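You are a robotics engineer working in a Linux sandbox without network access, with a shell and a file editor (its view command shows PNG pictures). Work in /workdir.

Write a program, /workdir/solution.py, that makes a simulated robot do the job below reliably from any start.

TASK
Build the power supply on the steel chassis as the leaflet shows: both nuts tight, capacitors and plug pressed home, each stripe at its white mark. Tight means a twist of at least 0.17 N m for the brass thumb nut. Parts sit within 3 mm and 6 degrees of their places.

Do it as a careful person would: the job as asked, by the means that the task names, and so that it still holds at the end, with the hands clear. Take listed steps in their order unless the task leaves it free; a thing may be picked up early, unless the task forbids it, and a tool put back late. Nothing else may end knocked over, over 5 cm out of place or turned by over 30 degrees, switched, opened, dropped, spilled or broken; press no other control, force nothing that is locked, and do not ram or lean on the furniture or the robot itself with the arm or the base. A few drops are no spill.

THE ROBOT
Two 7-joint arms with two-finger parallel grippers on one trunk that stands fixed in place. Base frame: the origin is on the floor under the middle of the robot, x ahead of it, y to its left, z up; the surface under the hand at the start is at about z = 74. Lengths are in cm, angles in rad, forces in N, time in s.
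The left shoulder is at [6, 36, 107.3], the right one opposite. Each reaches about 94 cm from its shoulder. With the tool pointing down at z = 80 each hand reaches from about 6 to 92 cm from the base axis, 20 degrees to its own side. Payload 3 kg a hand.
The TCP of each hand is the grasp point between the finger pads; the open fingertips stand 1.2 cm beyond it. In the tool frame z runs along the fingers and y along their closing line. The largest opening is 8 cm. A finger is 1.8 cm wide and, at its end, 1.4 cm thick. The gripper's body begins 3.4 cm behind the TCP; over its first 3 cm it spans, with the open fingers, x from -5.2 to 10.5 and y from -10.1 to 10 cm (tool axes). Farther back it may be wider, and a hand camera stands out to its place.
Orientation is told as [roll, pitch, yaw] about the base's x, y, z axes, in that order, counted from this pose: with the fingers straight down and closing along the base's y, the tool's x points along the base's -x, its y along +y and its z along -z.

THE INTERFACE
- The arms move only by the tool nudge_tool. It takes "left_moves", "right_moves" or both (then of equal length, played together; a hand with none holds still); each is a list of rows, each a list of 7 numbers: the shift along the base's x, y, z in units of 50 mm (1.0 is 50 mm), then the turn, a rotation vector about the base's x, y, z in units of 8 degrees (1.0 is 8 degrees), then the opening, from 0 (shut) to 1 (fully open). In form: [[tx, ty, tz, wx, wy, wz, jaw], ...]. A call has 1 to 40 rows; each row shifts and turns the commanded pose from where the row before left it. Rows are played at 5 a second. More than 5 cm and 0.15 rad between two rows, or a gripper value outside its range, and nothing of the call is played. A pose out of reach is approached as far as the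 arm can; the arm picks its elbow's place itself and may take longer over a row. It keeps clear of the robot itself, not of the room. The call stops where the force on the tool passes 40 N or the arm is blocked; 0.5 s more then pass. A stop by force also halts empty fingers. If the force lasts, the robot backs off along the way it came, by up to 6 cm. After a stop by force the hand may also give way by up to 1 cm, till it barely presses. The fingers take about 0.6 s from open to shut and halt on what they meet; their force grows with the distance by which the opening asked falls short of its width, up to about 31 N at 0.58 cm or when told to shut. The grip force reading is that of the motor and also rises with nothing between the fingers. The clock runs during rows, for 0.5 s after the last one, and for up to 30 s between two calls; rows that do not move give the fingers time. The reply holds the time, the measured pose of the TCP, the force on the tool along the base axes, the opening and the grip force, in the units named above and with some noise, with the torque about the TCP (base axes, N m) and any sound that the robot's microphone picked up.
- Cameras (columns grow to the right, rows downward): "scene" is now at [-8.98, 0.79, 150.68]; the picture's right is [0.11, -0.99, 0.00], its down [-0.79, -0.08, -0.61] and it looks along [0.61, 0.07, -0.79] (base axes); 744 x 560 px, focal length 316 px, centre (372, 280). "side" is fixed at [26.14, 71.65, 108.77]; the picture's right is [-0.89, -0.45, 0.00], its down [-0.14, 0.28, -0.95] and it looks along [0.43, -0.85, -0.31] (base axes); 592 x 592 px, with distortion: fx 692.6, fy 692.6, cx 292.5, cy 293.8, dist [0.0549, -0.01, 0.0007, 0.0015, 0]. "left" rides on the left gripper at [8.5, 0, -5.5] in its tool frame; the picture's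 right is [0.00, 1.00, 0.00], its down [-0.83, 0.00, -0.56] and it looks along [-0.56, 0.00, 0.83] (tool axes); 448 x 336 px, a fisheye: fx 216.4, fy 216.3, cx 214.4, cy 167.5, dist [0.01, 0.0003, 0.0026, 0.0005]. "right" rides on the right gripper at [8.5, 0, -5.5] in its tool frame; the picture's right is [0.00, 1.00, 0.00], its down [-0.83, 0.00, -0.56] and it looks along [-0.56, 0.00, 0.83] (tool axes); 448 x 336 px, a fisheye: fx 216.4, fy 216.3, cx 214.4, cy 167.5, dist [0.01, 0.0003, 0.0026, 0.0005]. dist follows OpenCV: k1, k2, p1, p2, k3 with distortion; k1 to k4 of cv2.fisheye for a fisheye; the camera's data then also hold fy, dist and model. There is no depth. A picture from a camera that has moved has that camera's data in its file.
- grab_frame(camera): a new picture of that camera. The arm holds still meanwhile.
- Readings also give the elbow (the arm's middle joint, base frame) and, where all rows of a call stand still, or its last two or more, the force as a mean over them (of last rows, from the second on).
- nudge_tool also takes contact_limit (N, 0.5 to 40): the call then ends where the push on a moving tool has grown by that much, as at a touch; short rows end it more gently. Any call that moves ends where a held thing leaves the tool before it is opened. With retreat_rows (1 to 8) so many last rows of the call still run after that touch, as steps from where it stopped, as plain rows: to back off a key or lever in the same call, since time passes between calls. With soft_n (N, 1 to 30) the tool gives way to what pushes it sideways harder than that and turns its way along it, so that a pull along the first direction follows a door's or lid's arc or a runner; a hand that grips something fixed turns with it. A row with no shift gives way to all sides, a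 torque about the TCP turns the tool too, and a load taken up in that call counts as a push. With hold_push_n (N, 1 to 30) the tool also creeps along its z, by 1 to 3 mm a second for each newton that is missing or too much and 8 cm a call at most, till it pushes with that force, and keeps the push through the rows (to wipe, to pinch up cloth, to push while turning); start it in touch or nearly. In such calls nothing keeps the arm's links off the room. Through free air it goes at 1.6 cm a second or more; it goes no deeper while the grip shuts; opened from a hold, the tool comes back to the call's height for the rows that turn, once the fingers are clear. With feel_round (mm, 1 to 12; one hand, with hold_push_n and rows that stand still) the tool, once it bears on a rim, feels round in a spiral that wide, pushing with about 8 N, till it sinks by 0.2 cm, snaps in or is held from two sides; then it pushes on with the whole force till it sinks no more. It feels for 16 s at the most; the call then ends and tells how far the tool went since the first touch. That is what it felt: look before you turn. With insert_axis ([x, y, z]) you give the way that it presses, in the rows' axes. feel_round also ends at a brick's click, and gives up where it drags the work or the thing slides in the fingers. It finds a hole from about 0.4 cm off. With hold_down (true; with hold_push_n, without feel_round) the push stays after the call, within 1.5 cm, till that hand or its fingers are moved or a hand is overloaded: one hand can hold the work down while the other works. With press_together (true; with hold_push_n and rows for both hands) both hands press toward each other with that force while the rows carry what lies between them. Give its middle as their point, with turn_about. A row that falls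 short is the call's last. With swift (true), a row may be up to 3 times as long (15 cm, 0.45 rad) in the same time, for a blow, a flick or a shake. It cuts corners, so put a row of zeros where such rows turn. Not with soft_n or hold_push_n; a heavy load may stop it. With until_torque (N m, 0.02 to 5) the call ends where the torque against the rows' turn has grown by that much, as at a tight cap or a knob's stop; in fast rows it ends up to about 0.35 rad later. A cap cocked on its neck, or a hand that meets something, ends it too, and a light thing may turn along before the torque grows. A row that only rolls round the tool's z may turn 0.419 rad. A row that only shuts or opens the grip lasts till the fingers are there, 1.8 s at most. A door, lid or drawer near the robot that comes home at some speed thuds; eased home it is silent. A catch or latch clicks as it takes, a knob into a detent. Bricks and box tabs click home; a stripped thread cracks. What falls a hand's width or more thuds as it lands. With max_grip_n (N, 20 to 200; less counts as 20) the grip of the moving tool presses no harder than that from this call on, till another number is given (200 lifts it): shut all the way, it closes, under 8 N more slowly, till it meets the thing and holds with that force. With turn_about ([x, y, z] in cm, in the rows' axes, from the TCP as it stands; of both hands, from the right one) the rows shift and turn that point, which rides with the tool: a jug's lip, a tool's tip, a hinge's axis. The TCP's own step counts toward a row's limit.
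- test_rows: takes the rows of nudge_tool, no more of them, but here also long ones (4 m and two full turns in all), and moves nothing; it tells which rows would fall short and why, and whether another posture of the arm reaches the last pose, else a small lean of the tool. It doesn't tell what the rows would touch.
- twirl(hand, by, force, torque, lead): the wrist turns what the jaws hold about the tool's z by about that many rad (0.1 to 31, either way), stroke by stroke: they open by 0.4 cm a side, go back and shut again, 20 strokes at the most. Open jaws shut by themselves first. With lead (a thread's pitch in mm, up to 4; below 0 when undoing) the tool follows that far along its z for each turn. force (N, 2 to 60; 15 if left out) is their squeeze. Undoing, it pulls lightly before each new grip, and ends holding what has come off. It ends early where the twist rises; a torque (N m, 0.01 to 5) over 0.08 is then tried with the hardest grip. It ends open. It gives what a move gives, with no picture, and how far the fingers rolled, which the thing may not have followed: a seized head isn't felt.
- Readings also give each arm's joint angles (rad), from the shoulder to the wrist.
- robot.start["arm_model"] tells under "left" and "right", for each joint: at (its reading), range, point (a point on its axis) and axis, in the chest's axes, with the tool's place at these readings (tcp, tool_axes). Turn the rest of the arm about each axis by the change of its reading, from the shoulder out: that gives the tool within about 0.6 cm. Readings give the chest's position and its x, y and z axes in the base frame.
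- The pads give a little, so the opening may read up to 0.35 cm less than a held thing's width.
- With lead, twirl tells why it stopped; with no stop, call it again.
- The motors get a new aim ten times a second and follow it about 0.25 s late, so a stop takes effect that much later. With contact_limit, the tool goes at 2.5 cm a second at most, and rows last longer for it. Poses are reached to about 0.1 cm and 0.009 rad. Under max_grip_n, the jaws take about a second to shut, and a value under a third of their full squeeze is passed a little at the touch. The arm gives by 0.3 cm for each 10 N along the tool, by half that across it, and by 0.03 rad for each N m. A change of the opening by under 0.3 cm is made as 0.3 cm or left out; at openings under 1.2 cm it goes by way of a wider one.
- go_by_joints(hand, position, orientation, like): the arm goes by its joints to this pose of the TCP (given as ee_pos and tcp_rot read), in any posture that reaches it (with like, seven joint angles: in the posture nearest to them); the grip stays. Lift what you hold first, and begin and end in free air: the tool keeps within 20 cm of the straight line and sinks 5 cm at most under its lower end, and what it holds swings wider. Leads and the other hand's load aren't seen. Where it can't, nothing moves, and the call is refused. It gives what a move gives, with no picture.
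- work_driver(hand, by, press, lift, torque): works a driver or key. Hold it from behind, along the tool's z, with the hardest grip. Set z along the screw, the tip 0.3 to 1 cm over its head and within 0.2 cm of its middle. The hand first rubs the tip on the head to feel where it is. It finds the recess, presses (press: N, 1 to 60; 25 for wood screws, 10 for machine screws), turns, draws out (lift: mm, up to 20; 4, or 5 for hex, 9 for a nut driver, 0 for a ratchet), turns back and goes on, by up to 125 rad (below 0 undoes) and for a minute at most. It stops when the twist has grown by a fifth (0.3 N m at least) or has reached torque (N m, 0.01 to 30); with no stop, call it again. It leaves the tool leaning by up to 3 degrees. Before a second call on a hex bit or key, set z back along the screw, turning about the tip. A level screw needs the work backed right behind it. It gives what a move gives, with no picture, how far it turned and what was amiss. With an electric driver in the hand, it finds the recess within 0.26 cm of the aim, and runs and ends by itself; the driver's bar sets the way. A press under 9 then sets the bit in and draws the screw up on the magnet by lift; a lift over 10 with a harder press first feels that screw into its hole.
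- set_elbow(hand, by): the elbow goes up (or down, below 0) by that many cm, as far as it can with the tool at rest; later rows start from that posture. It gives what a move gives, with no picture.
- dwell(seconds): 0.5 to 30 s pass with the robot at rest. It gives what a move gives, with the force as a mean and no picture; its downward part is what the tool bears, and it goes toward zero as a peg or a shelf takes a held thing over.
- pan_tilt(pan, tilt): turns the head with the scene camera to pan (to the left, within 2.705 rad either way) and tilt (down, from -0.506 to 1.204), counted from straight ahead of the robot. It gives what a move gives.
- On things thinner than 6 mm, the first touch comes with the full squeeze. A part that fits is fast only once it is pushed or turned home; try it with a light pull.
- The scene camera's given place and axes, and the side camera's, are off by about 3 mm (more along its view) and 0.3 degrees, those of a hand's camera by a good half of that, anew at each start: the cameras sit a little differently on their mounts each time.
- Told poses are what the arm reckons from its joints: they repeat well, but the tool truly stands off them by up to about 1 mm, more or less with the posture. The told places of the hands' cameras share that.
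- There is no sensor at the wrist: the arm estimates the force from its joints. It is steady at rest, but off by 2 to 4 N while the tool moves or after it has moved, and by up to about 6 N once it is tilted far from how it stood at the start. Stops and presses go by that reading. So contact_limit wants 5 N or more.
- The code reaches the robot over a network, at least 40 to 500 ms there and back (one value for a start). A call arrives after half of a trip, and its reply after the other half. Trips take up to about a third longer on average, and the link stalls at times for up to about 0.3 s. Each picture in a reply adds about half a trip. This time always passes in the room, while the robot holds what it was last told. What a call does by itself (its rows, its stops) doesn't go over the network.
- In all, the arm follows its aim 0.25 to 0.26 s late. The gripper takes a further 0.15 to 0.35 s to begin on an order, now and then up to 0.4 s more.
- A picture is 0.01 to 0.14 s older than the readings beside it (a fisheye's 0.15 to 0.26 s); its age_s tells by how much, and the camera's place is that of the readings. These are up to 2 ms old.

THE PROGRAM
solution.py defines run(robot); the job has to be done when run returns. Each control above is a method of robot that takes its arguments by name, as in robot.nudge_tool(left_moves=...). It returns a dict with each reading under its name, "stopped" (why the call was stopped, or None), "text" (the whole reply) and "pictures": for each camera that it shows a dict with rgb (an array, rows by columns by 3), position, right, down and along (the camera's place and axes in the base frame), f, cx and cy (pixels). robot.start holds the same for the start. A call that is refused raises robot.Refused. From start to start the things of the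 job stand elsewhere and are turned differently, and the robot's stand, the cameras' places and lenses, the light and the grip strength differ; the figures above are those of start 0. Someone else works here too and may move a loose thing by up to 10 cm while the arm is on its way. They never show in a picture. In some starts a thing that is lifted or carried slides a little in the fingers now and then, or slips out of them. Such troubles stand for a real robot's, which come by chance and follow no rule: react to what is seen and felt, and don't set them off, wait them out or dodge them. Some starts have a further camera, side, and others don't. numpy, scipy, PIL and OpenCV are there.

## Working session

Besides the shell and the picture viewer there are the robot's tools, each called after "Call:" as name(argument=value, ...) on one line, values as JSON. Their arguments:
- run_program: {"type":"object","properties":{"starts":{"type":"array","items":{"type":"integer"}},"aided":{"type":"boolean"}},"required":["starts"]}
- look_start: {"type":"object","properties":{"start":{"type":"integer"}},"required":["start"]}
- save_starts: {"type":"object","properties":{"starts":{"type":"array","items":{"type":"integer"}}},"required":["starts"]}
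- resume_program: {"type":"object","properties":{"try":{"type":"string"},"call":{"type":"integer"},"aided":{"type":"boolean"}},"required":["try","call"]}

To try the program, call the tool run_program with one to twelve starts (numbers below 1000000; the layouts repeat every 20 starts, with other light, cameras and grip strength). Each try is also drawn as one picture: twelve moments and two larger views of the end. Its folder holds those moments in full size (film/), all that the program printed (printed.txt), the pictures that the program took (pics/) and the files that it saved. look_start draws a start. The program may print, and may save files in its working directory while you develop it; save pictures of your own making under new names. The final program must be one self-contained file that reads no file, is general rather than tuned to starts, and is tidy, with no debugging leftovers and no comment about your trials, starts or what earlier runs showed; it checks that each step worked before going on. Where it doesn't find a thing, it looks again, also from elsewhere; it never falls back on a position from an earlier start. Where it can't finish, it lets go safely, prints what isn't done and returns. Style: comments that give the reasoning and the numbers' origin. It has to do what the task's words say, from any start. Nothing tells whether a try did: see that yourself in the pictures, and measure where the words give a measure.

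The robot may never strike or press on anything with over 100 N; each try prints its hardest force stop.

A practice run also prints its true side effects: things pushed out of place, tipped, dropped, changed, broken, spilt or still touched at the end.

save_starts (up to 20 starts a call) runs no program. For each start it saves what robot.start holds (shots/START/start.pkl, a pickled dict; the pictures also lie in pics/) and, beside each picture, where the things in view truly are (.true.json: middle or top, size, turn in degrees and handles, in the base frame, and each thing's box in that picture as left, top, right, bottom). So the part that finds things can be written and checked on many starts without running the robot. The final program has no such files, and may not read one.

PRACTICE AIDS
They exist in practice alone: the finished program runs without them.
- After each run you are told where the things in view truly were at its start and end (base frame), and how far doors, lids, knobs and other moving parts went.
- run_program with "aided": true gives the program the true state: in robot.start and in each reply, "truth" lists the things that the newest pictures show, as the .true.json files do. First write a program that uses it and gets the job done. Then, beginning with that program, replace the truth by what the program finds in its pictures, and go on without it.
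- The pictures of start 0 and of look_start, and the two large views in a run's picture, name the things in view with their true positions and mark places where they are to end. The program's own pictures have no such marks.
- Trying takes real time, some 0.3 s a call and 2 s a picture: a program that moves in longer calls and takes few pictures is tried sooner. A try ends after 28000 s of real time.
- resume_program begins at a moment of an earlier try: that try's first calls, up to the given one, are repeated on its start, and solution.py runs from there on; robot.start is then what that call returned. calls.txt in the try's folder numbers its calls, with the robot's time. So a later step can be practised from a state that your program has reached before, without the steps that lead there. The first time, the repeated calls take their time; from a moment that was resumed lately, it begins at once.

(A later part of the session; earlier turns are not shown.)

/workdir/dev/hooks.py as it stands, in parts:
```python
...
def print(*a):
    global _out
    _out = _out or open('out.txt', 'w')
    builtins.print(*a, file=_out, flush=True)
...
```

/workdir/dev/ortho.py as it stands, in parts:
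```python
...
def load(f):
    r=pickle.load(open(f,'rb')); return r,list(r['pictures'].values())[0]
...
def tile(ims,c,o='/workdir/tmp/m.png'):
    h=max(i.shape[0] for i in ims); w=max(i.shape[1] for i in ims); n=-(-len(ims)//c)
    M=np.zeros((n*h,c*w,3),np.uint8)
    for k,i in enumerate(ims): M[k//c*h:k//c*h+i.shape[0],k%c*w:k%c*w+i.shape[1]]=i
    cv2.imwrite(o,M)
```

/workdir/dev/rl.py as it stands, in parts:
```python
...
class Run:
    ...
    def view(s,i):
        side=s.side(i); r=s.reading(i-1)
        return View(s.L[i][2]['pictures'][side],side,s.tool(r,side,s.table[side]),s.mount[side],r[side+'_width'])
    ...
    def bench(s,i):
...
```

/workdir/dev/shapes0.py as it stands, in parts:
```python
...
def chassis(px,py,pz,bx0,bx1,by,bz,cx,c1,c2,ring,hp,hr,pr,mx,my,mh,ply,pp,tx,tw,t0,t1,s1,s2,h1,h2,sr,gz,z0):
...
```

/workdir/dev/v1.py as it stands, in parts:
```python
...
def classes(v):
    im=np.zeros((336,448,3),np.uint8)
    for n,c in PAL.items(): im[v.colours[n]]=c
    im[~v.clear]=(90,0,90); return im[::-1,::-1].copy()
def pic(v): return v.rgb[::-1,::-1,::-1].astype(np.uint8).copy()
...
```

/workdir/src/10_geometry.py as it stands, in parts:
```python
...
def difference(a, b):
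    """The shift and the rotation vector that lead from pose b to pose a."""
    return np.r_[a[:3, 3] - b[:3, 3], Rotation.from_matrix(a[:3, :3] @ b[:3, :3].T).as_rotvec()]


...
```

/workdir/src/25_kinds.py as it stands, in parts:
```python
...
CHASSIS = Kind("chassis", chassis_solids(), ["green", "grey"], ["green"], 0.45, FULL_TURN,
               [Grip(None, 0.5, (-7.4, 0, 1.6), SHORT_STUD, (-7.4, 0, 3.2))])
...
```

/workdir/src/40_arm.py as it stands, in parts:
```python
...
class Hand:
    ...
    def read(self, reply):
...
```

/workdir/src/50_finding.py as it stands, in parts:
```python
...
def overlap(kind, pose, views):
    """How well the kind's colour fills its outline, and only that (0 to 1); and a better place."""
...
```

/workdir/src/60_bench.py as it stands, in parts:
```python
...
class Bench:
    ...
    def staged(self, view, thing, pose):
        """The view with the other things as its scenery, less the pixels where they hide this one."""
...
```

```bash
cd /workdir && cat src/80_job.py
```

```text
# ---------------------------------------------------------------------------- the job

# A point in the tool's axes that the camera sees from 13 cm, only 15 degrees off the vertical,
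# so that a doubt about its height hardly matters, and clear of anything that the fingers hold.
SIGHT = 5.1, 0, 7.1


def yaw_of(tool):
    return heading(tool, 1) - np.pi / 2


class Job:
    def __init__(self, robot):
        self.robot, self.bench = robot, Bench()
        self.hands = self.left, self.right = Hand(robot, "left"), Hand(robot, "right")

    # ---- getting about

    def cross(self, hand, target):
        """Up, across, and down to the target or as near above it as is well clear of everything.
        Tells whether the hand got over the target."""
        room = Room(self.bench, but=hand.part, margin=1.2)
        load = apply(hand.held, hand.part.kind.points) if hand.part else None
        stride = 2.5 if hand.part else 3.5

        def clear_height(end):
            way = hand.chain.line(at_height(hand.pose, 0), at_height(end, 0), 1, 0.1)
            return max(room.lack(way, hand.opening, max(hand.jaw, hand.opening), load).max(), target[2, 3])

        height = max(clear_height(target), hand.pose[2, 3])
        up, over = at_height(hand.pose, height), at_height(target, height)
        stopped = hand.move(up, up, over, stride=stride)
        if hand.raise_elbow() and not stopped:
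            hand.move(over, stride=stride)
        arrived, height = hand.is_at(over), clear_height(hand.pose)
        if height < hand.pose[2, 3] - 1:
            hand.move(at_height(hand.pose, height), stride=stride)
        return arrived

    def park(self, hand):
        if not hand.parked:
            self.cross(hand, placed(DOWN, [31, 60 if hand is self.left else -60, 25]))
            hand.parked = True

    def travel(self, hand, target):
        """Only one hand is over the mat at a time."""
        self.park(self.right if hand is self.left else self.left)
        hand.parked = False
        return self.cross(hand, target)

    def come_down_to(self, hand, target):
        if not self.travel(hand, target):
            raise Setback(f"the {hand.side} hand fell short")
        hand.approach(target)

    # ---- looking

    def look_at(self, hand, point, yaw):
        tool = attitude(yaw)
        self.travel(hand, placed(tool, point - apply(tool, SIGHT)))
        return hand.look()

    def overlook(self, x, y, z=20):
        """A picture from high up, by the hand of that side."""
        hand = self.left if y > 2 else self.right
        hand.jaw = FULL_OPENING
        self.travel(hand, placed(DOWN, [x, y, z]))
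        return hand.look()

    def survey(self):
        """Map the bench and find every part. From 20 cm up a picture shows 25 cm each way well."""
        views = [self.overlook(x, y) for x, y in ((55, -28), (55, -7), (37, -7), (37, -28),
                                                  (37, 32), (37, 12), (55, 32), (55, 12))]
        foot = self.bench.map_surroundings(views)
        if foot[0, 3] > 68:
            views += [self.overlook(foot[0, 3] - 5, y) for y in (20, 3)]
        self.bench.search(views, [self.bench.chassis])
        self.find_lost([self.bench.chassis])
        for hand in self.hands:
            self.calibrate(hand)
            for view in views:
                if view.side == hand.side:
                    view.camera = raised(view.tool, TABLE - hand.table) @ hand.mount
        self.bench.search(views, self.bench.lost())

    def find_lost(self, things):
        """Look again, first where the things were last seen, then all over, from new places."""
        def missing():
            return [thing for thing in things if thing.pose is None]

        places = [np.clip(thing.last_seen[:2, 3], [34, -36], [68, 40])
                  for thing in missing() if thing.last_seen is not None]
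        rounds = [[(x + dx, y + dy) for dx, dy in ((6, -7), (0, 0), (6, 7))] for x, y in places]
        rounds += [[(x, y) for x in (35, 50, 65)] for y in (-32, -16, 0, 18, 36)]
        views = []
        for places in rounds:
            if missing():
                views += [self.overlook(x, y, 16) for x, y in places]
                self.bench.search(views, missing(), fallen=True, least=CONVINCING if places is rounds[-1] else SURE)
        if missing():
            raise Setback(f"the {missing()[0].kind.name} was not found")

    def calibrate(self, hand):
        """Find how the camera sits on the hand, and the table's height, by views of the board."""
        chassis, shots = self.bench.chassis, []
        hand.jaw = FULL_OPENING
        for yaw, lean in (110, 0), (45, 15), (45, -25), (-10, 0), (-100, 0):
            yaw = hand.chain.middle_yaw(chassis.pose) + yaw * DEG * (1 if hand is self.left else -1)
            pose = placed(attitude(yaw, lean * DEG), apply(chassis.pose, [0, 0, 10]))
            if strain(hand, Room(self.bench), [pose]) < np.inf:
                self.travel(hand, pose)
                view = hand.look()
                shots.append((view, self.bench.measure_base(chassis, view, rise=1, tip=0.02)))

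        def misses(steps):
            mount, place = stepped(hand.mount, steps[:6]), stepped(chassis.pose, steps[6:])
            # The told mount is good to about 3 mm and 0.2 degrees, and the board is level.
            rows = [steps[:3] / 0.3, steps[3:6] / 0.003, steps[9:11] / 0.001]
            for view, found in shots:
                doubt = inv(found.information + 1e-3 * np.eye(6)) + np.diag([0.02] * 3 + [0.001] * 3) ** 2
                miss = difference(view.tool @ mount @ inv(view.camera) @ found.pose, place)
                rows.append(np.linalg.cholesky(inv(doubt)).T @ miss)
            return np.concatenate(rows)

        solution = least_squares(misses, np.zeros(12), loss="soft_l1", f_scale=2)
        pose = stepped(chassis.pose, solution.x[6:] * [1, 1, 1, 0, 0, 1])
        hand.mount = stepped(hand.mount, solution.x[:6])
        hand.table += pose[2, 3]
        trace("cal", hand, solution.x[:6], pose[2, 3], solution.cost, len(shots))
        hand.read(hand.reply)
        self.bench.note(chassis, at_height(pose, 0))

    def locate(self, hand, seat, yaw):
        """Measure the seat's base in the posture in which the hand is to work on it."""
        point = seat.pose[:3, 3] if seat.base is self.bench.block else (0, 0, BOARD_TOP)
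        view = self.look_at(hand, apply(seat.base.pose, point), yaw)
        if hand.part:
            self.check_hold(hand, view)
        self.bench.measure_base(seat.base, view)

    def orient_block(self):
        """From afar the block looks much the same both ways round."""
        block = self.bench.block
        hand = self.left if block.pose[1, 3] > 2 else self.right
        hand.jaw = FULL_OPENING
        views = [self.look_at(hand, apply(block.pose, [0, y, BLOCK_TOP]), 0) for y in (-4, 4)]
        views = [self.bench.staged(view, block, block.pose) for view in views]
        fits = [[fit_print(BLOCK, at_height(pose, 0), view) for view in views] for pose in ways_round(block.pose, np.pi)]
        trace("block", *[np.array([f.share, f.gain]) for both in fits for f in both])
        block.pose = max(fits, key=lambda both: sum(found.gain for found in both))[0].pose

    # ---- picking up

    def pick(self, part, move):
        """Grip the part as planned, after a look from above and one from close by."""
        hand, grip, planned, kind = move.hand, move.grip, part.pose, part.kind
        hold = inv(planned) @ move.pick
        hand.jaw = min(grip.width + 2 * move.gap, FULL_OPENING)
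        views = [self.look_at(hand, apply(planned, kind.middle), yaw_of(move.pick))]
        pose = self.bench.measure(part, views, [planned], any_heading=kind.period == FULL_TURN)
        change = difference(pose, planned)
        if norm(change[:2]) > 0.8 or norm(change[3:]) > 0.15:
            raise Setback(f"the {kind.name} has moved")
        self.come_down_to(hand, raised(pose @ hold, 3))
        views.append(hand.look())
        pose = self.bench.measure(part, views, [pose], rise=0.02)
        hand.approach(raised(pose @ hold, 0.5))
        hand.settle(pose @ hold, 0.07)
        # For a thin part on a bare top the fingertips have to go right down to that top.
        deeper = 0.4 if bite(grip, inv(hold)) < 0.3 else 0
        if hand.lower((pose @ hold)[2, 3] - deeper) > 0.3 + deeper:
            raise Setback(f"the fingers do not get down by the {kind.name}")
        hand.set_jaws(0)
        trace("shut", hand, difference(hand.pose, pose @ hold))
        if not grip.width * (0.7 if grip.makeshift else 1) - 0.5 < hand.opening < grip.width + 0.2:
            self.bench.note(part, None)
            raise Setback(f"the fingers missed the {kind.name}")
        hand.part, hand.held, hand.source = part, squeezed(grip, inv(hand.pose) @ pose), hand.pose
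        self.check_hold(hand, hand.look())
        hand.move(raised(hand.pose, 1.5), stride=0.4)

    def check_hold(self, hand, view):
        """A part may slide in the fingers. One slanting view tells that less exactly than the
        looks before the grip told its place, so only a clear slide counts. Tells if there was one."""
        kind, views = hand.part.kind, [self.bench.staged(view, hand.part, hand.part.pose)]

        def seen(x=0, z=0, tip=0, **options):
            guess = hand.pose @ shift(x, 0, z) @ turn(y=tip) @ hand.held
            return scored(kind, guess, views, [0.2, 0.02, 0.2, 0.01, 0.05, 0.05], hand.pose, **options)

        unmoved, best = seen(rounds=0), seen()
        if best_of([unmoved, best]).score < 0.8:
            slides = product((-0.5, 0, 0.5), (0, 0.6), (-0.3, 0, 0.3))
            best = best_of([best, *(seen(*slide, rounds=4) for slide in slides)])
        held = nearest_alike(kind, inv(hand.pose) @ best.pose, hand.held)
        change = difference(held, hand.held)
        slid = best.score > unmoved.score + 0.1 and (norm(change[:3]) > 0.15 or norm(change[3:]) > 0.06)
        trace("SLID" if slid else "hold", hand.part, hand.pose @ held if slid else unmoved.pose, hand.opening, unmoved.score, best.score, change)
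        if slid:
            hand.held = held
            hand.read(hand.reply)
        return slid

    # ---- putting down

    def aim(self, hand, grip, goal, entry):
        """Bring the part to just above where it meets its seat. Gives the tool's pose at the seat."""
        room = Room(self.bench, but=hand.part)
        for attempt in range(3):
            seated = goal @ inv(hand.held)
            lack = room.lack(seated, grip.width, grip.width)[0] - allowed_drop(hand.part.kind)
            if lack > 0.5:
                trace("lack", lack)
                raise Setback(f"there is no room to set the {hand.part.kind.name} down as it is held")
            if attempt:
                hand.approach(raised(seated, entry + 0.5))
            else:
                self.come_down_to(hand, raised(seated, entry + 0.7))
            if not self.check_hold(hand, hand.look()):
                break
        hand.approach(raised(seated, entry + 0.25))
        hand.settle(seated)
        return seated

    def feel_in(self, hand, seated, width, push):
        """Feel for the way in. A part that sinks far from the aim has only slipped off the stud."""
        hand.feel(width, push)
        trace("felt", hand, inv(hand.pose[:3, :3]) @ difference(hand.pose, seated)[:3])
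        return apart(hand.pose, seated) < 0.45

    def lay(self, hand, seated, entry):
        hand.lower(seated[2, 3] - 0.4)
        return True

    def stand(self, hand, seated, entry):
        if hand.lower(seated[2, 3] - 0.1) > 0.4:
            self.feel_in(hand, seated, 3, 6)
        return hand.pose[2, 3] < seated[2, 3] + 0.4

    def thread(self, hand, seated, entry):
        tip = seated[2, 3] + entry
        if hand.lower(tip - 0.45) > 0.2 and not self.feel_in(hand, seated, 3, 6):
            return False
        if hand.pose[2, 3] > tip - 0.25:
            return False
        hand.lower(seated[2, 3] + 0.05, stride=0.22)
        return True

    def screw(self, hand, seated, entry):
        tip = seated[2, 3] + entry
        hand.lower(tip - 0.5)
        trace("nut on", hand, hand.pose[2, 3] - tip)
        self.feel_in(hand, seated, 2, 8)
        trace("nut in", hand, hand.pose[2, 3] - tip)
        for _ in range(4):
            stopped = hand.read(self.robot.twirl(hand=hand.side, by=31, torque=0.25, lead=0.8))
            hand.jaw = hand.opening
            trace("twirl", hand, hand.pose[2, 3] - tip, hand.joints)
            hand.look()
            if stopped:
                break
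        torque_test(hand)
        return True

    def press(self, hand, seated, entry):
        hand.lower(seated[2, 3] + 0.2)
        trace("pins on", hand, hand.pose[2, 3] - seated[2, 3])
        self.feel_in(hand, seated, 2, 28)
        return hand.pose[2, 3] < seated[2, 3] + 0.4

    def press_on_top(self, hand, part):
        """Shut fingertips cannot slide down the part as the pads may; 30 N beats the stiffest fit."""
        top = raised(placed(attitude(yaw_of(hand.pose)), apply(part.pose, [0, 0, part.kind.points[:, 2].max()])), 1.2)
        self.travel(hand, top)
        hand.set_jaws(0)
        hand.approach(raised(top, 0.8))
        hand.lower(top[2, 3] - 0.4)
        trace("top", hand, hand.pose[2, 3] - top[2, 3])
        hand.stand(10, hold_push_n=30)
        trace("top", hand, hand.pose[2, 3] - top[2, 3])
        hand.move(raised(hand.pose, 2), stride=0.5)

    def let_go(self, hand):
        hand.part = None
        hand.set_jaws(max(hand.jaw, hand.opening + 2 * RELEASE_GAP + 0.2 if hand.jaw == 0 else 0))
        hand.move(raised(hand.pose, 3), stride=0.5)

    def carry(self, part, move, seat):
        """Pick the part up, put it on the seat, and measure how it has come to lie."""
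        hand, goal = move.hand, move.goal
        trace("move", part, move, seat)
        on_base = inv(seat.base.pose) @ goal if seat.base else None
        self.pick(part, move)
        for _ in range(3):
            if seat.base:
                self.locate(hand, seat, yaw_of(goal @ inv(hand.held)))
                goal = seat.base.pose @ on_base
            seated = self.aim(hand, move.grip, goal, seat.entry)
            if getattr(self, seat.way)(hand, seated, seat.entry):
                break
            trace("AGAIN", hand)
            hand.move(at_height(hand.pose, seated[2, 3] + seat.entry + 1), stride=0.4)
        else:
            raise Setback(f"the {part.kind.name} does not go in")
        trace("down", hand, inv(hand.pose[:3, :3]) @ difference(hand.pose, seated)[:3])
        guesses = [shift(*difference(hand.pose, seated)[:2], 0) @ goal, part.pose]
        self.let_go(hand)
        views = [hand.look(), self.look_at(hand, apply(part.pose, part.kind.middle), yaw_of(seated))]
        if seat.base:
            self.locate(hand, seat, yaw_of(seated))
        self.bench.measure(part, views, guesses, rise=0.1)
        if seat.way == "press" and apart(part.pose, seat.base.pose @ seat.pose) < 0.3:
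            self.press_on_top(hand, part)

    def put_back(self, hand):
        """Set the held part down where it came from; a disc, which might miss its peg, on the mat."""
        target, part = hand.source, hand.part
        if allowed_drop(part.kind):
            spot = next(Room(self.bench, but=part).free_spots(self.bench.mat, 1))
            target = raised(placed(target, spot[:3, 3]), 1.2)
        hand.move(raised(hand.pose, 1.5), stride=0.4)
        self.come_down_to(hand, raised(target, 2))
        hand.lower(target[2, 3] - 0.3)

    def recover(self):
        """After a setback: hands empty and up; a part that was held has to be found anew."""
        for hand in self.hands:
            part = hand.part
            if part and hand.opening > EMPTY:
                with suppress(Setback):
                    self.put_back(hand)
            if not hand.parked:
                self.let_go(hand)
            if part:
                self.bench.note(part, None)

    def advance(self, part, seat):
        """One move that brings the part nearer to its seat."""
        part.pose = self.bench.grounded(part)
        plan = Planner(self.bench, self.hands, part, seat).next_move(part.pose)
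        if not plan:
            raise Setback(f"there is no room to grip the {part.kind.name}")
        self.carry(part, *plan)

    def work_on(self, part, seat, done):
        setbacks = 0
        for _ in range(10):
            try:
                self.find_lost(self.bench.things)
                if done():
                    return True
                self.advance(part, seat)
            except Setback as setback:
                print(f"Trying again: {setback}.")
                self.recover()
                setbacks += 1
                if setbacks > 3:
                    break
        return False

    def is_seated(self, part, seat):
        miss = inv(seat.base.pose @ seat.pose) @ part.pose
        askew = abs(wrap(heading(miss), part.kind.period)) if part.kind.period else 0
        if norm(miss[:3, 3]) < 1.5: trace("seated?", miss[:3, 3], askew / DEG, tilt(miss) / DEG)
        return norm(miss[:3, 3]) < 0.3 and askew < 5 * DEG and tilt(miss) < 5 * DEG

    def build(self):
        self.survey()
        todo = steps(self.bench.chassis)
        for number, (kind, seat) in enumerate(todo):
            if number == 8:
                self.orient_block()
                for part in sorted(self.bench.things, key=lambda thing: thing.pose[0, 3]):
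                    if part.kind in (CAPACITOR, PLUG):
                        self.work_on(part, seat, lambda: tilt(part.pose) < 0.3)
            part = next(thing for thing in self.bench.of_kind(kind) if thing.seat is None)
            if skip(number): continue
            if self.work_on(part, seat, lambda: self.is_seated(part, seat)):
                part.seat = seat.pose
            else:
                print("Not done:", kind.name)
                return
        for hand in self.hands:
            self.park(hand)


def run(robot):
    Job(robot).build()
```

```bash
cd /workdir && cat dev/mk.sh dev/hooks.py dev/tr.py dev/rl.py dev/v1.py dev/ed.py dev/o.sh dev/lg.py dev/lp.py; cat tmp/b5.py
```

```text
#!/bin/bash
# mk.sh "SKIP tuple" : development build
cd /workdir; (cat src/*.py dev/hooks.py dev/tr.py; echo "SKIP = ${1:-()}"; [ -n "$2" ] && cat $2) > solution.py; python3 -c "exec(open('solution.py').read())"

# ---- dev hooks
import pickle, time, builtins
_out = None
def print(*a):
    global _out
    _out = _out or open('out.txt', 'w')
    builtins.print(*a, file=_out, flush=True)
np.set_printoptions(precision=3, suppress=True, linewidth=220)
PLAIN = ('stops so far', 'stopped', 'time', 'left_', 'right_', 'chest', 'head pan', 'left joints allow', 'right joints allow')
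class Spy:
    def __init__(s, robot):
        s._r = robot; s.start = robot.start; s.Refused = robot.Refused; s.n = 0; s.truth = {}; s.log = []; s.last = robot.start; s.pics = 0
        s.note(robot.start); s.log.append(('start', {}, robot.start))
    def note(s, r):
        for t in r.get('truth', []) or []:
            s.truth.setdefault(t['name'], [])
            s.truth[t['name']] = [u for u in s.truth[t['name']] if norm(np.subtract(u['centre'], t['centre'])) > 1] + [t]
        if 'truth' in r: s.fresh = r['truth']
    def __getattr__(s, name):
        f = getattr(s._r, name)
        def call(**k):
            r = f(**k); s.n += 1; s.note(r); s.log.append((name, k, r))
            if 'left_ee_pos' in r: s.last = r
            if name == 'grab_frame': s.pics += 1
            extra = [l for l in r['text'].split('\n') if l.strip() and not l.startswith(PLAIN)]
            if (extra or r['stopped']) and name not in ('grab_frame', 'set_elbow'): print(f'   [{s.n} {name} t={r.get("time")}]', (r['stopped'] or '').split('): ')[-1].split('; the comm')[0].replace('the force on the tool changed by as much as was asked', 'touch')[:100], '|', ' / '.join(extra)[:420])
            return r
        return call
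    def save(s): pickle.dump(s.log, open('log.pk', 'wb'))
def show(h, tag=''):
    print(f'{tag:14s} #{h.robot.n} t={h.reply["time"]} {h.side[0]} p', h.pose[:3, 3].round(2), 'F', h.force, 'M', h.reply[h.side + '_moment'], 'w', h.opening, 'g', h.reply[h.side + '_grasp_force'])
# ---- dev trace
KN = {'steel chassis': CHASSIS, 'capacitor block': BLOCK, 'rubber disc': RUBBER_DISC, 'steel disc': STEEL_DISC, 'ring transformer': TRANSFORMER, 'finned heat sink': SINK, 'square rectifier': RECTIFIER, 'brass thumb nut': NUT, 'blue capacitor': CAPACITOR, 'orange terminal plug': PLUG}
def fmt(a):
    if isinstance(a, Hand): return f'{a.side[0]} p{fmt(a.pose[:3, 3])} F{a.force} w{a.opening}'
    if isinstance(a, np.ndarray) and a.ndim == 1: return '[' + ' '.join(f'{x:.2f}'.replace('0.', '.', 1 if abs(x) < 1 else 0) for x in a) + ']'
    if isinstance(a, (float, np.floating)): return f'{a:.2f}'
    return str(a)
def vs(kind, pose):
    c = apply(pose, np.mean(bounds(kind.solids), 0) if kind is not CHASSIS else [-8, 0, 3.1]) + [0, 0, 74]
    T = [t for t in getattr(SPY, 'fresh', []) if KN.get(t['name']) is kind]
    if not T: return fmt(c - [0, 0, 74])
    t = min(T, key=lambda t: norm(t['centre'] - c)); return fmt(c - [0, 0, 74]) + ' err' + fmt(c - t['centre']) + (f' y{t["yaw"]:.0f}' if kind.period else '') + (f' t{t["tilt"]}' if t['tilt'] > 1 else '')
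def trace(tag, *a):
    if tag == 'search':
        f = sorted(filter(None, a[1]), key=lambda s: -s.score)
        a = [a[0].kind.name, *([vs(f[0].kind, f[0].pose), 'tilt', round(tilt(f[0].pose) / DEG), np.array([s.score for s in f[:4]])] if f else [])]
    elif tag == 'move':
        p, m, s = a; pl = m.goal @ inv(p.pose) @ m.pick
        a = ['=====', p.kind.name, m.hand.side, s.way, 'grip', p.kind.grips.index(m.grip), 'gap', m.gap, 'bite', bite(m.grip, inv(m.pick) @ p.pose), 'cost', m.cost, m.hand.chain.coordinates(m.pick), m.hand.chain.coordinates(pl)]
    elif tag == 'cal':
        CAL[a[0].side] = a[0].mount, a[0].table; pickle.dump(CAL, open('cal.pk', 'wb')); a = [a[0].side, *a[1:]]
    elif a and isinstance(a[0], Thing): a = [a[0].kind.name[:6], vs(a[0].kind, a[1]), *a[2:]]
    print(f'#{SPY.n}', tag, *map(fmt, a))
CAL = {}
def torque_test(hand):
    hand.play([turn_tool(hand.pose, -0.12 * k) for k in range(1, 14)]); hand.stand(2)
    for tq in TORQUES:
        hand.set_jaws(0); hand.stand(3); m0 = hand.moment; p0 = hand.pose
        st = hand.play([turn_tool(hand.pose, 0.02 * k) for k in range(1, 30)], until_torque=tq)
        trace('torque', tq, m0, hand.moment, difference(hand.pose, p0), (st or '')[:80])
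    hand.set_jaws(3.6)
def turn_tool(p, a): return p @ turn(z=a)
TORQUES = (0.25,)
def skip(n): return n in SKIP
_run = run
def run(robot):
    global SPY
    SPY = Spy(robot)
    try: _run(SPY)
    except BaseException:
        import traceback; print(traceback.format_exc()); raise
    finally: SPY.save(); print('END', SPY.n, SPY.pics, SPY.last['time'], time.process_time())
# offline: views from a run's log
exec(open('/workdir/dev/v1.py').read())
import re
class Run:
    def __init__(s,d):
        s.L=pickle.load(open(d+'/log.pk','rb')); s.d=d
        st=s.L[0][2]; s.mount={}; s.table={'left':74,'right':74}
        for side in ('left','right'):
            s.mount[side]=inv(s.tool(st,side,0))@told_camera(st['pictures'][side])
        if os.path.exists(d+'/cal.pk'):
            for side,(m,t) in pickle.load(open(d+'/cal.pk','rb')).items(): s.mount[side]=m; s.table[side]=t
    def tool(s,r,side,table): return raised(shift(*r[side+'_ee_pos']),-table)@turn(*r[side+'_tcp_rot'])@DOWN
    def reading(s,i):
        while 'left_ee_pos' not in s.L[i][2]: i-=1
        return s.L[i][2]
    def side(s,i): return s.L[i][1]['camera']
    def view(s,i):
        side=s.side(i); r=s.reading(i-1)
        return View(s.L[i][2]['pictures'][side],side,s.tool(r,side,s.table[side]),s.mount[side],r[side+'_width'])
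    def truth(s,i,name):
        while not any(t['name']==name for t in s.L[i][2].get('truth',[]) or []): i-=1
        return [tpose(t) for t in s.L[i][2]['truth'] if t['name']==name]
    def pics(s): return [i for i,l in enumerate(s.L) if l[0]=='grab_frame']
    def bench(s,i):
        b=Bench(); T=[]
        for l in s.L[:i+1]:
            new=l[2].get('truth') or []
            for name in {t['name'] for t in new}:
                n=[t for t in new if t['name']==name]; old=[t for t in T if t['name']==name]; cnt=2 if name in('rubber disc','brass thumb nut','blue capacitor') else 1
                old=sorted(old,key=lambda o:-min(norm(np.subtract(o['centre'],t['centre'])) for t in n))[:cnt-len(n)]
                T=[t for t in T if t['name']!=name]+n+old
        for name,K in KN.items():
            for th,t in zip(b.of_kind(K),[t for t in T if t['name']==name]): th.pose=tpose(t)
        return b
import sys,glob,time,pickle,os,json
os.environ['OMP_NUM_THREADS']='1'; os.environ['OPENBLAS_NUM_THREADS']='1'
sys.path.insert(0,'/workdir/dev')
from ortho import load,truth,tile
for f in sorted(glob.glob('/workdir/src/*.py')): exec(compile(open(f).read(),f,'exec'))
np.set_printoptions(precision=3,suppress=True,linewidth=200)
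s=open('/workdir/dev/vis0.py').read(); exec(s[s.index('a=np.arctan2'):])
def tpose(t):
    n=t['name']; c=np.array(t['centre']); y=t['yaw']*DEG
    if n=='blue capacitor': return shift(*c)@(turn(z=y+np.pi/2)@turn(x=-np.pi/2)@turn(z=np.pi/2) if t['tilt']>45 else turn(z=y+np.pi))@shift(0,0,-1.8)
    if n=='orange terminal plug': return shift(*c)@turn(z=y)@turn(x=t['tilt']*DEG)@turn(z=np.pi)@shift(0,0,-.55)
    return shift(*c[:2],t['foot_top_z'][0])@turn(z=y)
SOL={'steel chassis':chassis_solids(),'rubber disc':disc_solids(2.6),'steel disc':disc_solids(2.4),'ring transformer':transformer_solids(),'finned heat sink':sink_solids(),'square rectifier':rectifier_solids(),'brass thumb nut':nut_solids(),'blue capacitor':capacitor_solids(),'orange terminal plug':plug_solids(),'capacitor block':block_solids()}
KN={'steel chassis':CHASSIS,'capacitor block':BLOCK,'rubber disc':RUBBER_DISC,'steel disc':STEEL_DISC,'ring transformer':TRANSFORMER,'finned heat sink':SINK,'square rectifier':RECTIFIER,'brass thumb nut':NUT,'blue capacitor':CAPACITOR,'orange terminal plug':PLUG}
PAL={'grey':(190,190,190),'mat':(120,110,60),'green':(0,200,0),'blue':(255,0,0),'orange':(0,90,255),'brass':(0,255,255),'wood':(120,160,220),'dark':(0,0,0)}
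def classes(v):
    im=np.zeros((336,448,3),np.uint8)
    for n,c in PAL.items(): im[v.colours[n]]=c
    im[~v.clear]=(90,0,90); return im[::-1,::-1].copy()
def pic(v): return v.rgb[::-1,::-1,::-1].astype(np.uint8).copy()
def trace(*a): pass
_tp=tpose
def tpose(t): return raised(_tp(t),-74)@shift(8*(t['name']=='steel chassis'),0,0)
def oldview(f):
    r,p=load(f); return r,View(p,None,raised(toolof(r),-74),inv(toolof(r))@told_camera(p),r['width'])
def err(K,pose,T):
    n=[k for k,v in KN.items() if v is K][0]
    tt=min((t for t in T if t['name']==n),key=lambda t:apart(tpose(t),pose),default=None)
    if tt is None: return 99,0
    d=difference(pose,tpose(tt))
    return norm(apply(pose,K.middle)-apply(tpose(tt),K.middle)), (abs(wrap(d[5],K.period)) if K.period and tilt(pose)<.1 else np.arccos(np.clip(pose[:3,2]@tpose(tt)[:3,2],-1,1)))/DEG
def hmap(b,h=None):
    h=b.heights() if h is None else h
    im=cv2.applyColorMap(np.clip(np.sqrt(np.maximum(h,0))*60,0,255).astype(np.uint8),cv2.COLORMAP_JET); im[(h<=0)]=(60,60,60); im[(h<=0)&b.mat]=(120,110,60); return im[::-1,::-1].copy()
def sub(f,a,b):
    f='/workdir/'+f; s=open(f).read(); assert a in s,(f,a); open(f,'w').write(s.replace(a,b,1))
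def cut(f,a,b,new):
    f='/workdir/'+f; s=open(f).read(); i=s.index(a); j=s.index(b,i) if b else len(s); open(f,'w').write(s[:i]+new+s[j:])
#!/bin/bash
# o.sh RUN_startK from to : trace lines of calls from..to
awk -v a=${2:-0} -v b=${3:-99999} '{ if (match($0,/^#[0-9]+/)) n=substr($0,2,RLENGTH-1)+0; else if (match($0,/^   \[[0-9]+/)) n=substr($0,5,RLENGTH-4)+0; if (n>=a && n<=b) print }' /workdir/runs/$1/out.txt | sed 's/-\.00/0/g; s/\([[ ]\)\.00/\10/g; s/nudge_tool //; s/ | $//; s/tool went since the first touch/went/' | cut -c1-${W:-170}
import sys,pickle,numpy as np
np.set_printoptions(precision=3,suppress=True,linewidth=220)
L=pickle.load(open(sys.argv[1]+'/log.pk','rb')); a,b=map(int,sys.argv[2:4])
prev=L[0][2]
for i,(n,k,r) in enumerate(L):
    if 'left_ee_pos' not in r: 
        if a<=i<=b: print(i,n)
        continue
    if a<=i<=b and i:
        s=k.get('hand') or ('left' if 'left_moves' in k else 'right'); rows=np.array(k.get(s+'_moves',[[0]*7]))
        d=np.subtract(r[s+'_ee_pos'],prev[s+'_ee_pos'])
        print(i,n[:5],s[0],len(rows),'t',r['time'],'cmd',(rows[:,:3].sum(0)*5).round(2),(rows[:,3:6].sum(0)*.1396).round(3),'got',d.round(2),np.subtract(r[s+'_tcp_rot'],prev[s+'_tcp_rot']),*(('q',np.round(r[s+'_joint angles'],2)) if 'q' in sys.argv else ('p',r[s+'_ee_pos'],'F',r[s+'_wrist_force'],'w',r[s+'_width'])),'STOP' if r['stopped'] else '',{x:y for x,y in k.items() if 'moves' not in x} or '')
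    prev=r
# lp.py RUN call... : montage of the pictures of these calls
import sys,pickle,cv2,numpy as np,argparse
a=argparse.ArgumentParser(); a.add_argument('run'); a.add_argument('n',nargs='+'); a.add_argument('-c',type=int,default=3); a.add_argument('-s',type=float,default=1); a.add_argument('-b',default='')
a=a.parse_args()
L=pickle.load(open(a.run+'/log.pk','rb')); ims=[]; ns=[]
for n in a.n:
    if ':' in n: ns+=list(range(*map(int,n.split(':'))))
    else: ns.append(int(n))
for i in ns:
    if i>=len(L): break
    for k,p in (L[i][2].get('pictures') or {}).items():
        im=p['rgb'][::-1,::-1,::-1] if k in('left','right') else p['rgb'][...,::-1]
        if a.b:
            x0,y0,x1,y1=map(int,a.b.split(',')); im=im[y0:y1,x0:x1]
        im=cv2.resize(im,None,fx=a.s,fy=a.s,interpolation=cv2.INTER_CUBIC if a.s>=1 else cv2.INTER_AREA)
        cv2.putText(im,f'{i}{k[0]}',(3,14),0,0.45,(0,255,255),1); ims.append(im)
h=max(i.shape[0] for i in ims); w=max(i.shape[1] for i in ims); c=min(a.c,len(ims)); n=-(-len(ims)//c)
M=np.zeros((n*h,c*w,3),np.uint8)
for k,i in enumerate(ims): M[k//c*h:k//c*h+i.shape[0],k%c*w:k%c*w+i.shape[1]]=i
cv2.imwrite('/workdir/tmp/m.png',M)
exec(open('/workdir/dev/rl.py').read())
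R=Run('runs/014_start28'); ims=[]
for i in (588,642):
    b=R.bench(i); v=R.view(i); g=b.chassis.pose; v=b.staged(v,b.chassis,g); T=g
    for _ in range(3): o,g=overlap(CHASSIS,g,[v]); print(o,difference(g,T))
    g=fit(CHASSIS.marked,g,[v],[.5,.5,0,0,0,.1],shrinks=(4,2)).pose; print(difference(g,T), fit_print(CHASSIS,T,v).share)
    ims+=[classes(v)]
tile(ims,2,'tmp/m.png')
```

```bash
cd /workdir && cat > tmp/b5.py <<'E'
exec(open('/workdir/dev/rl.py').read())
R=Run('runs/014_start28'); ims=[]
for i in (588,642):
    b=R.bench(i); v=R.view(i); g=b.chassis.pose; v=b.staged(v,b.chassis,g); T=g
    for _ in range(3): o,g=overlap(CHASSIS,g,[v]); print(o,difference(g,T))
    ims+=[classes(v),pic(v)]
tile(ims,2,'tmp/m.png')
E
python3 tmp/b5.py
```

```text
0.5682031984948259 [-1.045  0.151  0.     0.     0.     0.   ]
0.45354185832566696 [-1.336  0.159  0.     0.     0.     0.   ]
0.4455909943714822 [-1.631  0.205  0.     0.     0.     0.   ]
0.7907834101382488 [0.556 0.114 0.    0.    0.    0.   ]
0.7637571157495257 [0.604 0.128 0.    0.    0.    0.   ]
0.7618595825426945 [0.669 0.128 0.    0.    0.    0.   ]
```

View /workdir/tmp/m.png

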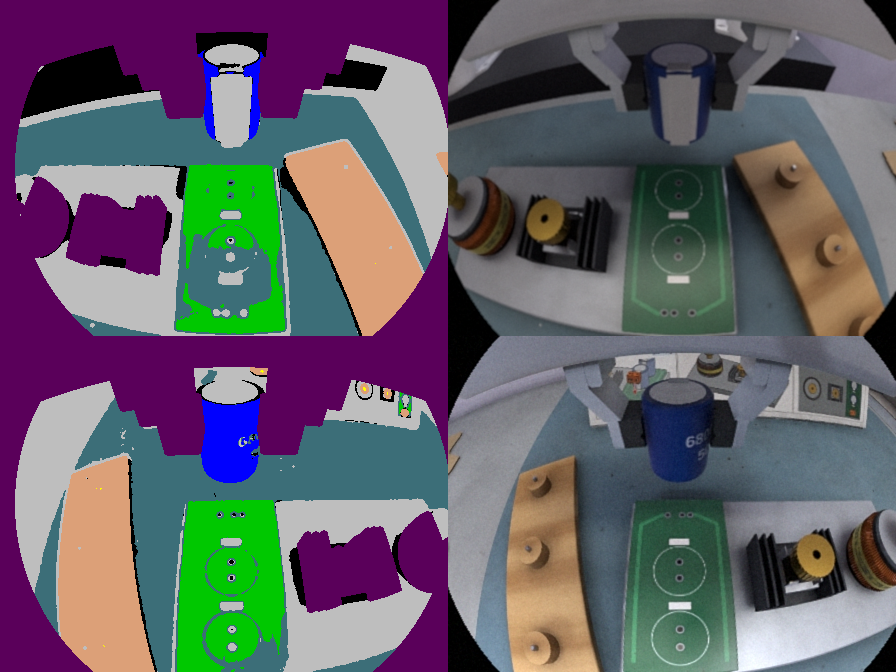

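```bash
cd /workdir && ls runs/014_start22 runs | tr '\n' ' '; echo; grep -n -E "nut on|nut in|twirl|torque" runs/014_start22/out.txt | cut -c1-420 | head -24; grep -h -E "^#.* torque" runs/014_start2[18]/out.txt | cut -c1-200
```

```text
runs: 002_start2 003_start2 004_start7 005_start0 005_start12 005_start15 005_start4 005_start6 005_start9 006_start10 007_start12 008_start16 008_start3 008_start5 008_start6 009_start1 009_start16 010_start14 010_start2 011_start14 012_start21 012_start22 012_start28 013_start21 013_start22 013_start28 014_start21 014_start22 014_start28  runs/014_start22: cal.pk calls.txt film film.png log.pk out.txt pics printed.txt solution.py 
142:#423 nut on r p[52.34 4.64 6.38] F[ 2.   0.7 -1.5] w2.26 0.11
145:#424 nut in r p[52.31 4.35 6.20] F[ 1.8  1.8 -0.8] w2.22 -0.07
146:   [425 twirl t=900.5]  | fingers rolled: 18.85 / strokes: 7
147:#425 twirl r p[52.27 4.40 6.04] F[ 1.6  0.6 -1.2] w3.54 -0.23 [1.02 .63 -.29 1.97 .35 .56 2.07]
148:   [428 twirl t=964.1]  | fingers rolled: 15.708 / strokes: 6
149:#428 twirl r p[52.24 4.34 5.79] F[ 2.   0.8 -1.4] w3.55 -0.48 [1.03 .64 -.31 1.97 .37 .55 2.08]
150:   [431 twirl t=1000.1] the twist at the wrist rose to the torque asked for | fingers rolled: 3.211 / strokes: 4
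151:#431 twirl r p[52.24 4.35 5.72] F[ 3.1  0.4 -0.7] w3.56 -0.55 [.44 .63 .27 1.98 -.28 .54 -.37]
152:   [438 nudge_tool t=1011.2] the torque grew by the amount asked | 
153:#438 torque 0.25 [-.20 -.17 .17] [-.09 -.02 -.03] [.00 .00 .01 -.00 .00 -.02] stopped in row 3 (right hand): the torque grew by the amount asked; the commande
167:#475 nut on r p[52.34 12.35 8.48] F[ 0.6 -1.3  3.4] w2.26 -0.25
170:#476 nut in r p[52.28 12.27 8.45] F[ 0.8 -1.6  0.3] w2.26 -0.28
171:   [477 twirl t=1137.3]  | fingers rolled: 18.675 / strokes: 7
172:#477 twirl r p[52.22 12.38 8.21] F[ 1.7 -0.9  0.5] w3.58 -0.52 [1.05 .71 -.27 1.73 .25 .73 2.08]
173:   [480 twirl t=1202.1]  | fingers rolled: 15.708 / strokes: 6
174:#480 twirl r p[52.27 12.34 7.94] F[2.5 1.1 0.5] w3.58 -0.79 [1.07 .73 -.29 1.71 .27 .75 2.07]
175:   [483 twirl t=1238.4] the twist at the wrist rose to the torque asked for | fingers rolled: 3.229 / strokes: 4
176:#483 twirl r p[52.29 12.38 7.93] F[ 1.4 -0.8 -2. ] w3.58 -0.80 [.59 .72 .24 1.71 -.25 .75 -.27]
177:   [490 nudge_tool t=1249.7] the torque grew by the amount asked | 
178:#490 torque 0.25 [-.20 .12 .06] [-.27 .15 -.16] [.01 .00 .00 .00 -.00 -.01] stopped in row 3 (right hand): the torque grew by the amount asked; the commande
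#382 torque 0.25 [-.03 .18 -.01] [.12 .13 -.18] [.01 -.01 .00 -.00 -.00 -.01] stopped in row 2 (right hand): the torque grew by the amount asked; the commande
#439 torque 0.25 [.06 .21 .12] [.17 -.01 .01] [.01 .00 .00 .00 -.00 -.11] stopped in row 7 (right hand): the torque grew by the amount asked; the commande
#385 torque 0.25 [-.41 -.09 .31] [.04 .01 .28] [.00 .01 .00 -.00 .00 -.33] stopped in row 18 (left hand): the torque grew by the amount asked; the commande
#440 torque 0.25 [-.27 -.11 .21] [.03 -.04 .19] [.00 -.01 .00 .00 .00 -.11] stopped in row 8 (left hand): the torque grew by the amount asked; the commanded
```

```bash
cd /workdir && grep -h -E "pins on|top |snap|pop" runs/014_start*/out.txt | cut -c1-230 | head -24
```

```text
#765 pins on r p[55.67 -3.11 5.65] F[ 1.3  0.2 -0.7] w2.95 0.53
#782 top r p[55.63 -3.05 8.28] F[ 1.1 -0.5 -1.9] w0.0 0.01
   [783 nudge_tool t=1845.0]  | heard: snap
#783 top r p[55.69 -3.04 7.82] F[-6.6 -6.  30.1] w0.0 -0.45
   [803 nudge_tool t=1879.6]  | heard: pop
```

```bash
cd /workdir && python3 - <<'E'
import pickle
L=pickle.load(open('runs/014_start22/log.pk','rb'))
print(L[483][2]['text'])
for i in (479,482,485):
    print(i,L[i][0],[t for t in L[i][2]['truth'] if 'nut' in t['name']])
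E
sed -n 478,492p runs/014_start22/calls.txt | cut -c1-150
```

```text
time: 1238.4
left_ee_pos: [31.01, 60.05, 98.97]
left_tcp_rot: [0.002, 0.0, 0.0]
left_wrist_force: [1.6, -0.3, -0.6]
left_mean force: [1.62, -0.33, -0.64]
left_moment: [0.0, 0.05, -0.09]
left_width: 7.99
left_grasp_force: 0.1
left_joint angles: [-0.524, -0.531, -0.258, 2.806, -0.175, 0.859, -0.632]
left_elbow: [-3.01, 33.32, 138.63]
right_ee_pos: [52.29, 12.38, 81.93]
right_tcp_rot: [-0.007, 0.012, 1.234]
right_wrist_force: [1.4, -0.8, -2.0]
right_mean force: [1.34, -0.81, -1.97]
right_moment: [-0.02, -0.02, 0.08]
right_width: 3.58
right_grasp_force: 0.0
right_joint angles: [0.592, 0.723, 0.243, 1.709, -0.253, 0.749, -0.271]
right_elbow: [27.2, -19.29, 125.69]
chest position: [0.0, -0.0, 107.31]
chest axes: [[1.0, 0.0, 0.0], [0.0, 1.0, 0.0], [0.0, 0.0, 1.0]]
head pan, tilt: [0.138, 1.037]
fingers rolled: 3.229
strokes: 4
stopped: the twist at the wrist rose to the torque asked for
479 grab_frame [{'name': 'brass thumb nut', 'centre': [52.3, 12.3, 80.9], 'size': [2.5, 2.5, 2.4], 'yaw': -149.0, 'tilt': 0, 'foot_top_z': [79.7, 82.1]}, {'name': 'brass thumb nut', 'centre': [52.2, 4.3, 77.9], 'size': [2.5, 2.5, 2.4], 'yaw': 4.0, 'tilt': 0, 'foot_top_z': [76.7, 79.1]}]
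482 grab_frame [{'name': 'brass thumb nut', 'centre': [52.3, 12.3, 80.7], 'size': [2.5, 2.5, 2.4], 'yaw': 31.0, 'tilt': 0, 'foot_top_z': [79.5, 81.9]}, {'name': 'brass thumb nut', 'centre': [52.2, 4.3, 77.9], 'size': [2.5, 2.5, 2.4], 'yaw': 4.0, 'tilt': 0, 'foot_top_z': [76.7, 79.1]}]
485 grab_frame [{'name': 'brass thumb nut', 'centre': [52.3, 12.3, 80.7], 'size': [2.5, 2.5, 2.4], 'yaw': -178.0, 'tilt': 0, 'foot_top_z': [79.5, 81.9]}, {'name': 'brass thumb nut', 'centre': [52.2, 4.3, 77.9], 'size': [2.5, 2.5, 2.4], 'yaw': 4.0, 'tilt': 0, 'foot_top_z': [76.7, 79.1]}]
478 1138.6 s dwell
479 1139.0 s grab_frame
480 1202.1 s twirl
481 1203.4 s dwell
482 1203.8 s grab_frame
483 1238.4 s twirl
484 1239.7 s dwell
485 1240.0 s grab_frame
486 1243.7 s nudge_tool
487 1245.0 s nudge_tool
488 1246.9 s nudge_tool
489 1248.4 s nudge_tool
490 1249.7 s nudge_tool
491 1251.5 s nudge_tool
492 1253.0 s nudge_tool
```

```bash
cd /workdir && cat > solution.py <<'E'
import numpy as np
out=open('out.txt','w')
def run(robot):
    def rows(n,a,j): return [[0,0,0,0,0,a/0.1396,j]]*n
    def show(tag,r,pic=False):
        s=''
        if pic:
            T=robot.grab_frame(camera='right')['truth']
            s=' '.join(f"{t['name'][:5]} {t['yaw']}" for t in T if ('nut' in t['name'] and t['centre'][2]>79) or 'chassis' in t['name'])
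        print(tag,r['right_tcp_rot'][2],r['right_joint angles'][6],r['right_moment'],r['right_wrist_force'],s,r.get('heard') or '',(r['stopped'] or '')[:50],file=out,flush=True)
    for k in range(3): show('back',robot.nudge_tool(right_moves=rows(12,0.14,.45)))
    for k in range(3): show('back',robot.nudge_tool(right_moves=rows(2,0.02,.45)))
    for k in range(5): show('free',robot.nudge_tool(right_moves=rows(2,-0.02,.45)))
    show('shut',robot.nudge_tool(right_moves=rows(4,0,0)),1)
    for k in range(5): show('run',robot.nudge_tool(right_moves=rows(4,-0.125,0)),1)
    for k in range(36): show('fine',robot.nudge_tool(right_moves=rows(3,-0.02,0)),1)
E
```

```text
(no output)
```

Call:
resume_program(try="014_start22", call=482, aided=true)

```text
start 22: the program ran to its end; ended at 1307 s after 95 calls; force stops 0; side effects: psu nut0 is still touched; picture: runs/015_start22/film.png
truly, at the start (base frame, cm): steel chassis middle [52.3, 5.0, 77.1], turned -90.0 degrees; rubber disc middle [41.3, 30.8, 76.3], turned 74.0 degrees; rubber disc middle [48.0, 28.9, 76.3], turned 74.0 degrees; steel disc middle [54.7, 27.0, 76.3], turned 74.0 degrees; ring transformer middle [37.7, 12.0, 75.5], turned 76.0 degrees; finned heat sink middle [41.8, -22.8, 75.0], turned 13.0 degrees; square rectifier middle [41.4, -2.8, 74.9], turned -133.0 degrees; brass thumb nut middle [40.4, -13.3, 75.2], turned -164.0 degrees; brass thumb nut middle [30.5, -15.8, 75.2], turned 19.0 degrees; blue capacitor middle [62.0, -22.3, 75.5], turned -30.0 degrees; blue capacitor middle [52.1, -24.7, 75.5], turned 123.0 degrees; orange terminal plug middle [39.6, -8.4, 74.7], turned -179.0 degrees; peg board middle [48.0, 28.9, 75.3], turned -106.0 degrees; capacitor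 block middle [54.3, -15.5, 74.7], turned -90.0 degrees; leaflet middle [76.0, 6.0, 87.3], turned -92.0 degrees; blue banana plug middle [55.7, -35.6, 74.6], turned 90.0 degrees
truly, at the end (base frame, cm): steel chassis middle [52.2, 4.9, 77.1], turned -91.0 degrees; rubber disc middle [52.2, 12.3, 79.0], turned 40.0 degrees; rubber disc middle [52.3, 12.3, 75.7], turned 59.0 degrees; steel disc middle [52.2, 12.3, 79.3], turned 59.0 degrees; ring transformer middle [52.3, 12.3, 77.4], turned 79.0 degrees; finned heat sink middle [52.3, 4.3, 76.6], turned 90.0 degrees; square rectifier middle [52.2, 4.4, 76.8], turned 179.0 degrees; brass thumb nut middle [52.3, 12.3, 80.7], turned 159.0 degrees; brass thumb nut middle [52.2, 4.3, 77.9], turned 4.0 degrees; blue capacitor middle [62.0, -22.3, 75.5], turned -30.0 degrees; blue capacitor middle [52.1, -24.7, 75.5], turned 123.0 degrees; orange terminal plug middle [39.6, -8.4, 74.7], turned -179.0 degrees; peg board middle [48.0, 28.9, 75.3], turned -106.0 degrees; leaflet middle [76.0, 6.0, 87.3], turned -92.0 degrees; brown mailer right front ear middle [38.1, 56.4, 74.1], turned to -0.0 degrees (shut 90.0, open 0.0); brown mailer front wall middle [38.0, 68.0, 74.1], turned to -0.0 degrees (shut 90.0, open 0.0)
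truly, parts that move: brown mailer right front ear turns from 90 (shut) to 0 (open) degrees: -0 at the start, -0 to -0 on the way, -0 at the end; brown mailer front wall turns from 90 (shut) to 0 (open) degrees: -0 at the start, -0 to -0 on the way, -0 at the end; brown mailer right outer wall turns from 90 (shut) to 0 (open) degrees: -0 at the start, -0 to -0 on the way, -0 at the end; brown mailer right inner wall turns from 90 (shut) to 0 (open) degrees: 0 at the start, 0 to 0 on the way, 0 at the end; brown mailer right wall top turns from 90 (shut) to 0 (open) degrees: 0 at the start, 0 to 0 on the way, 0 at the end
```

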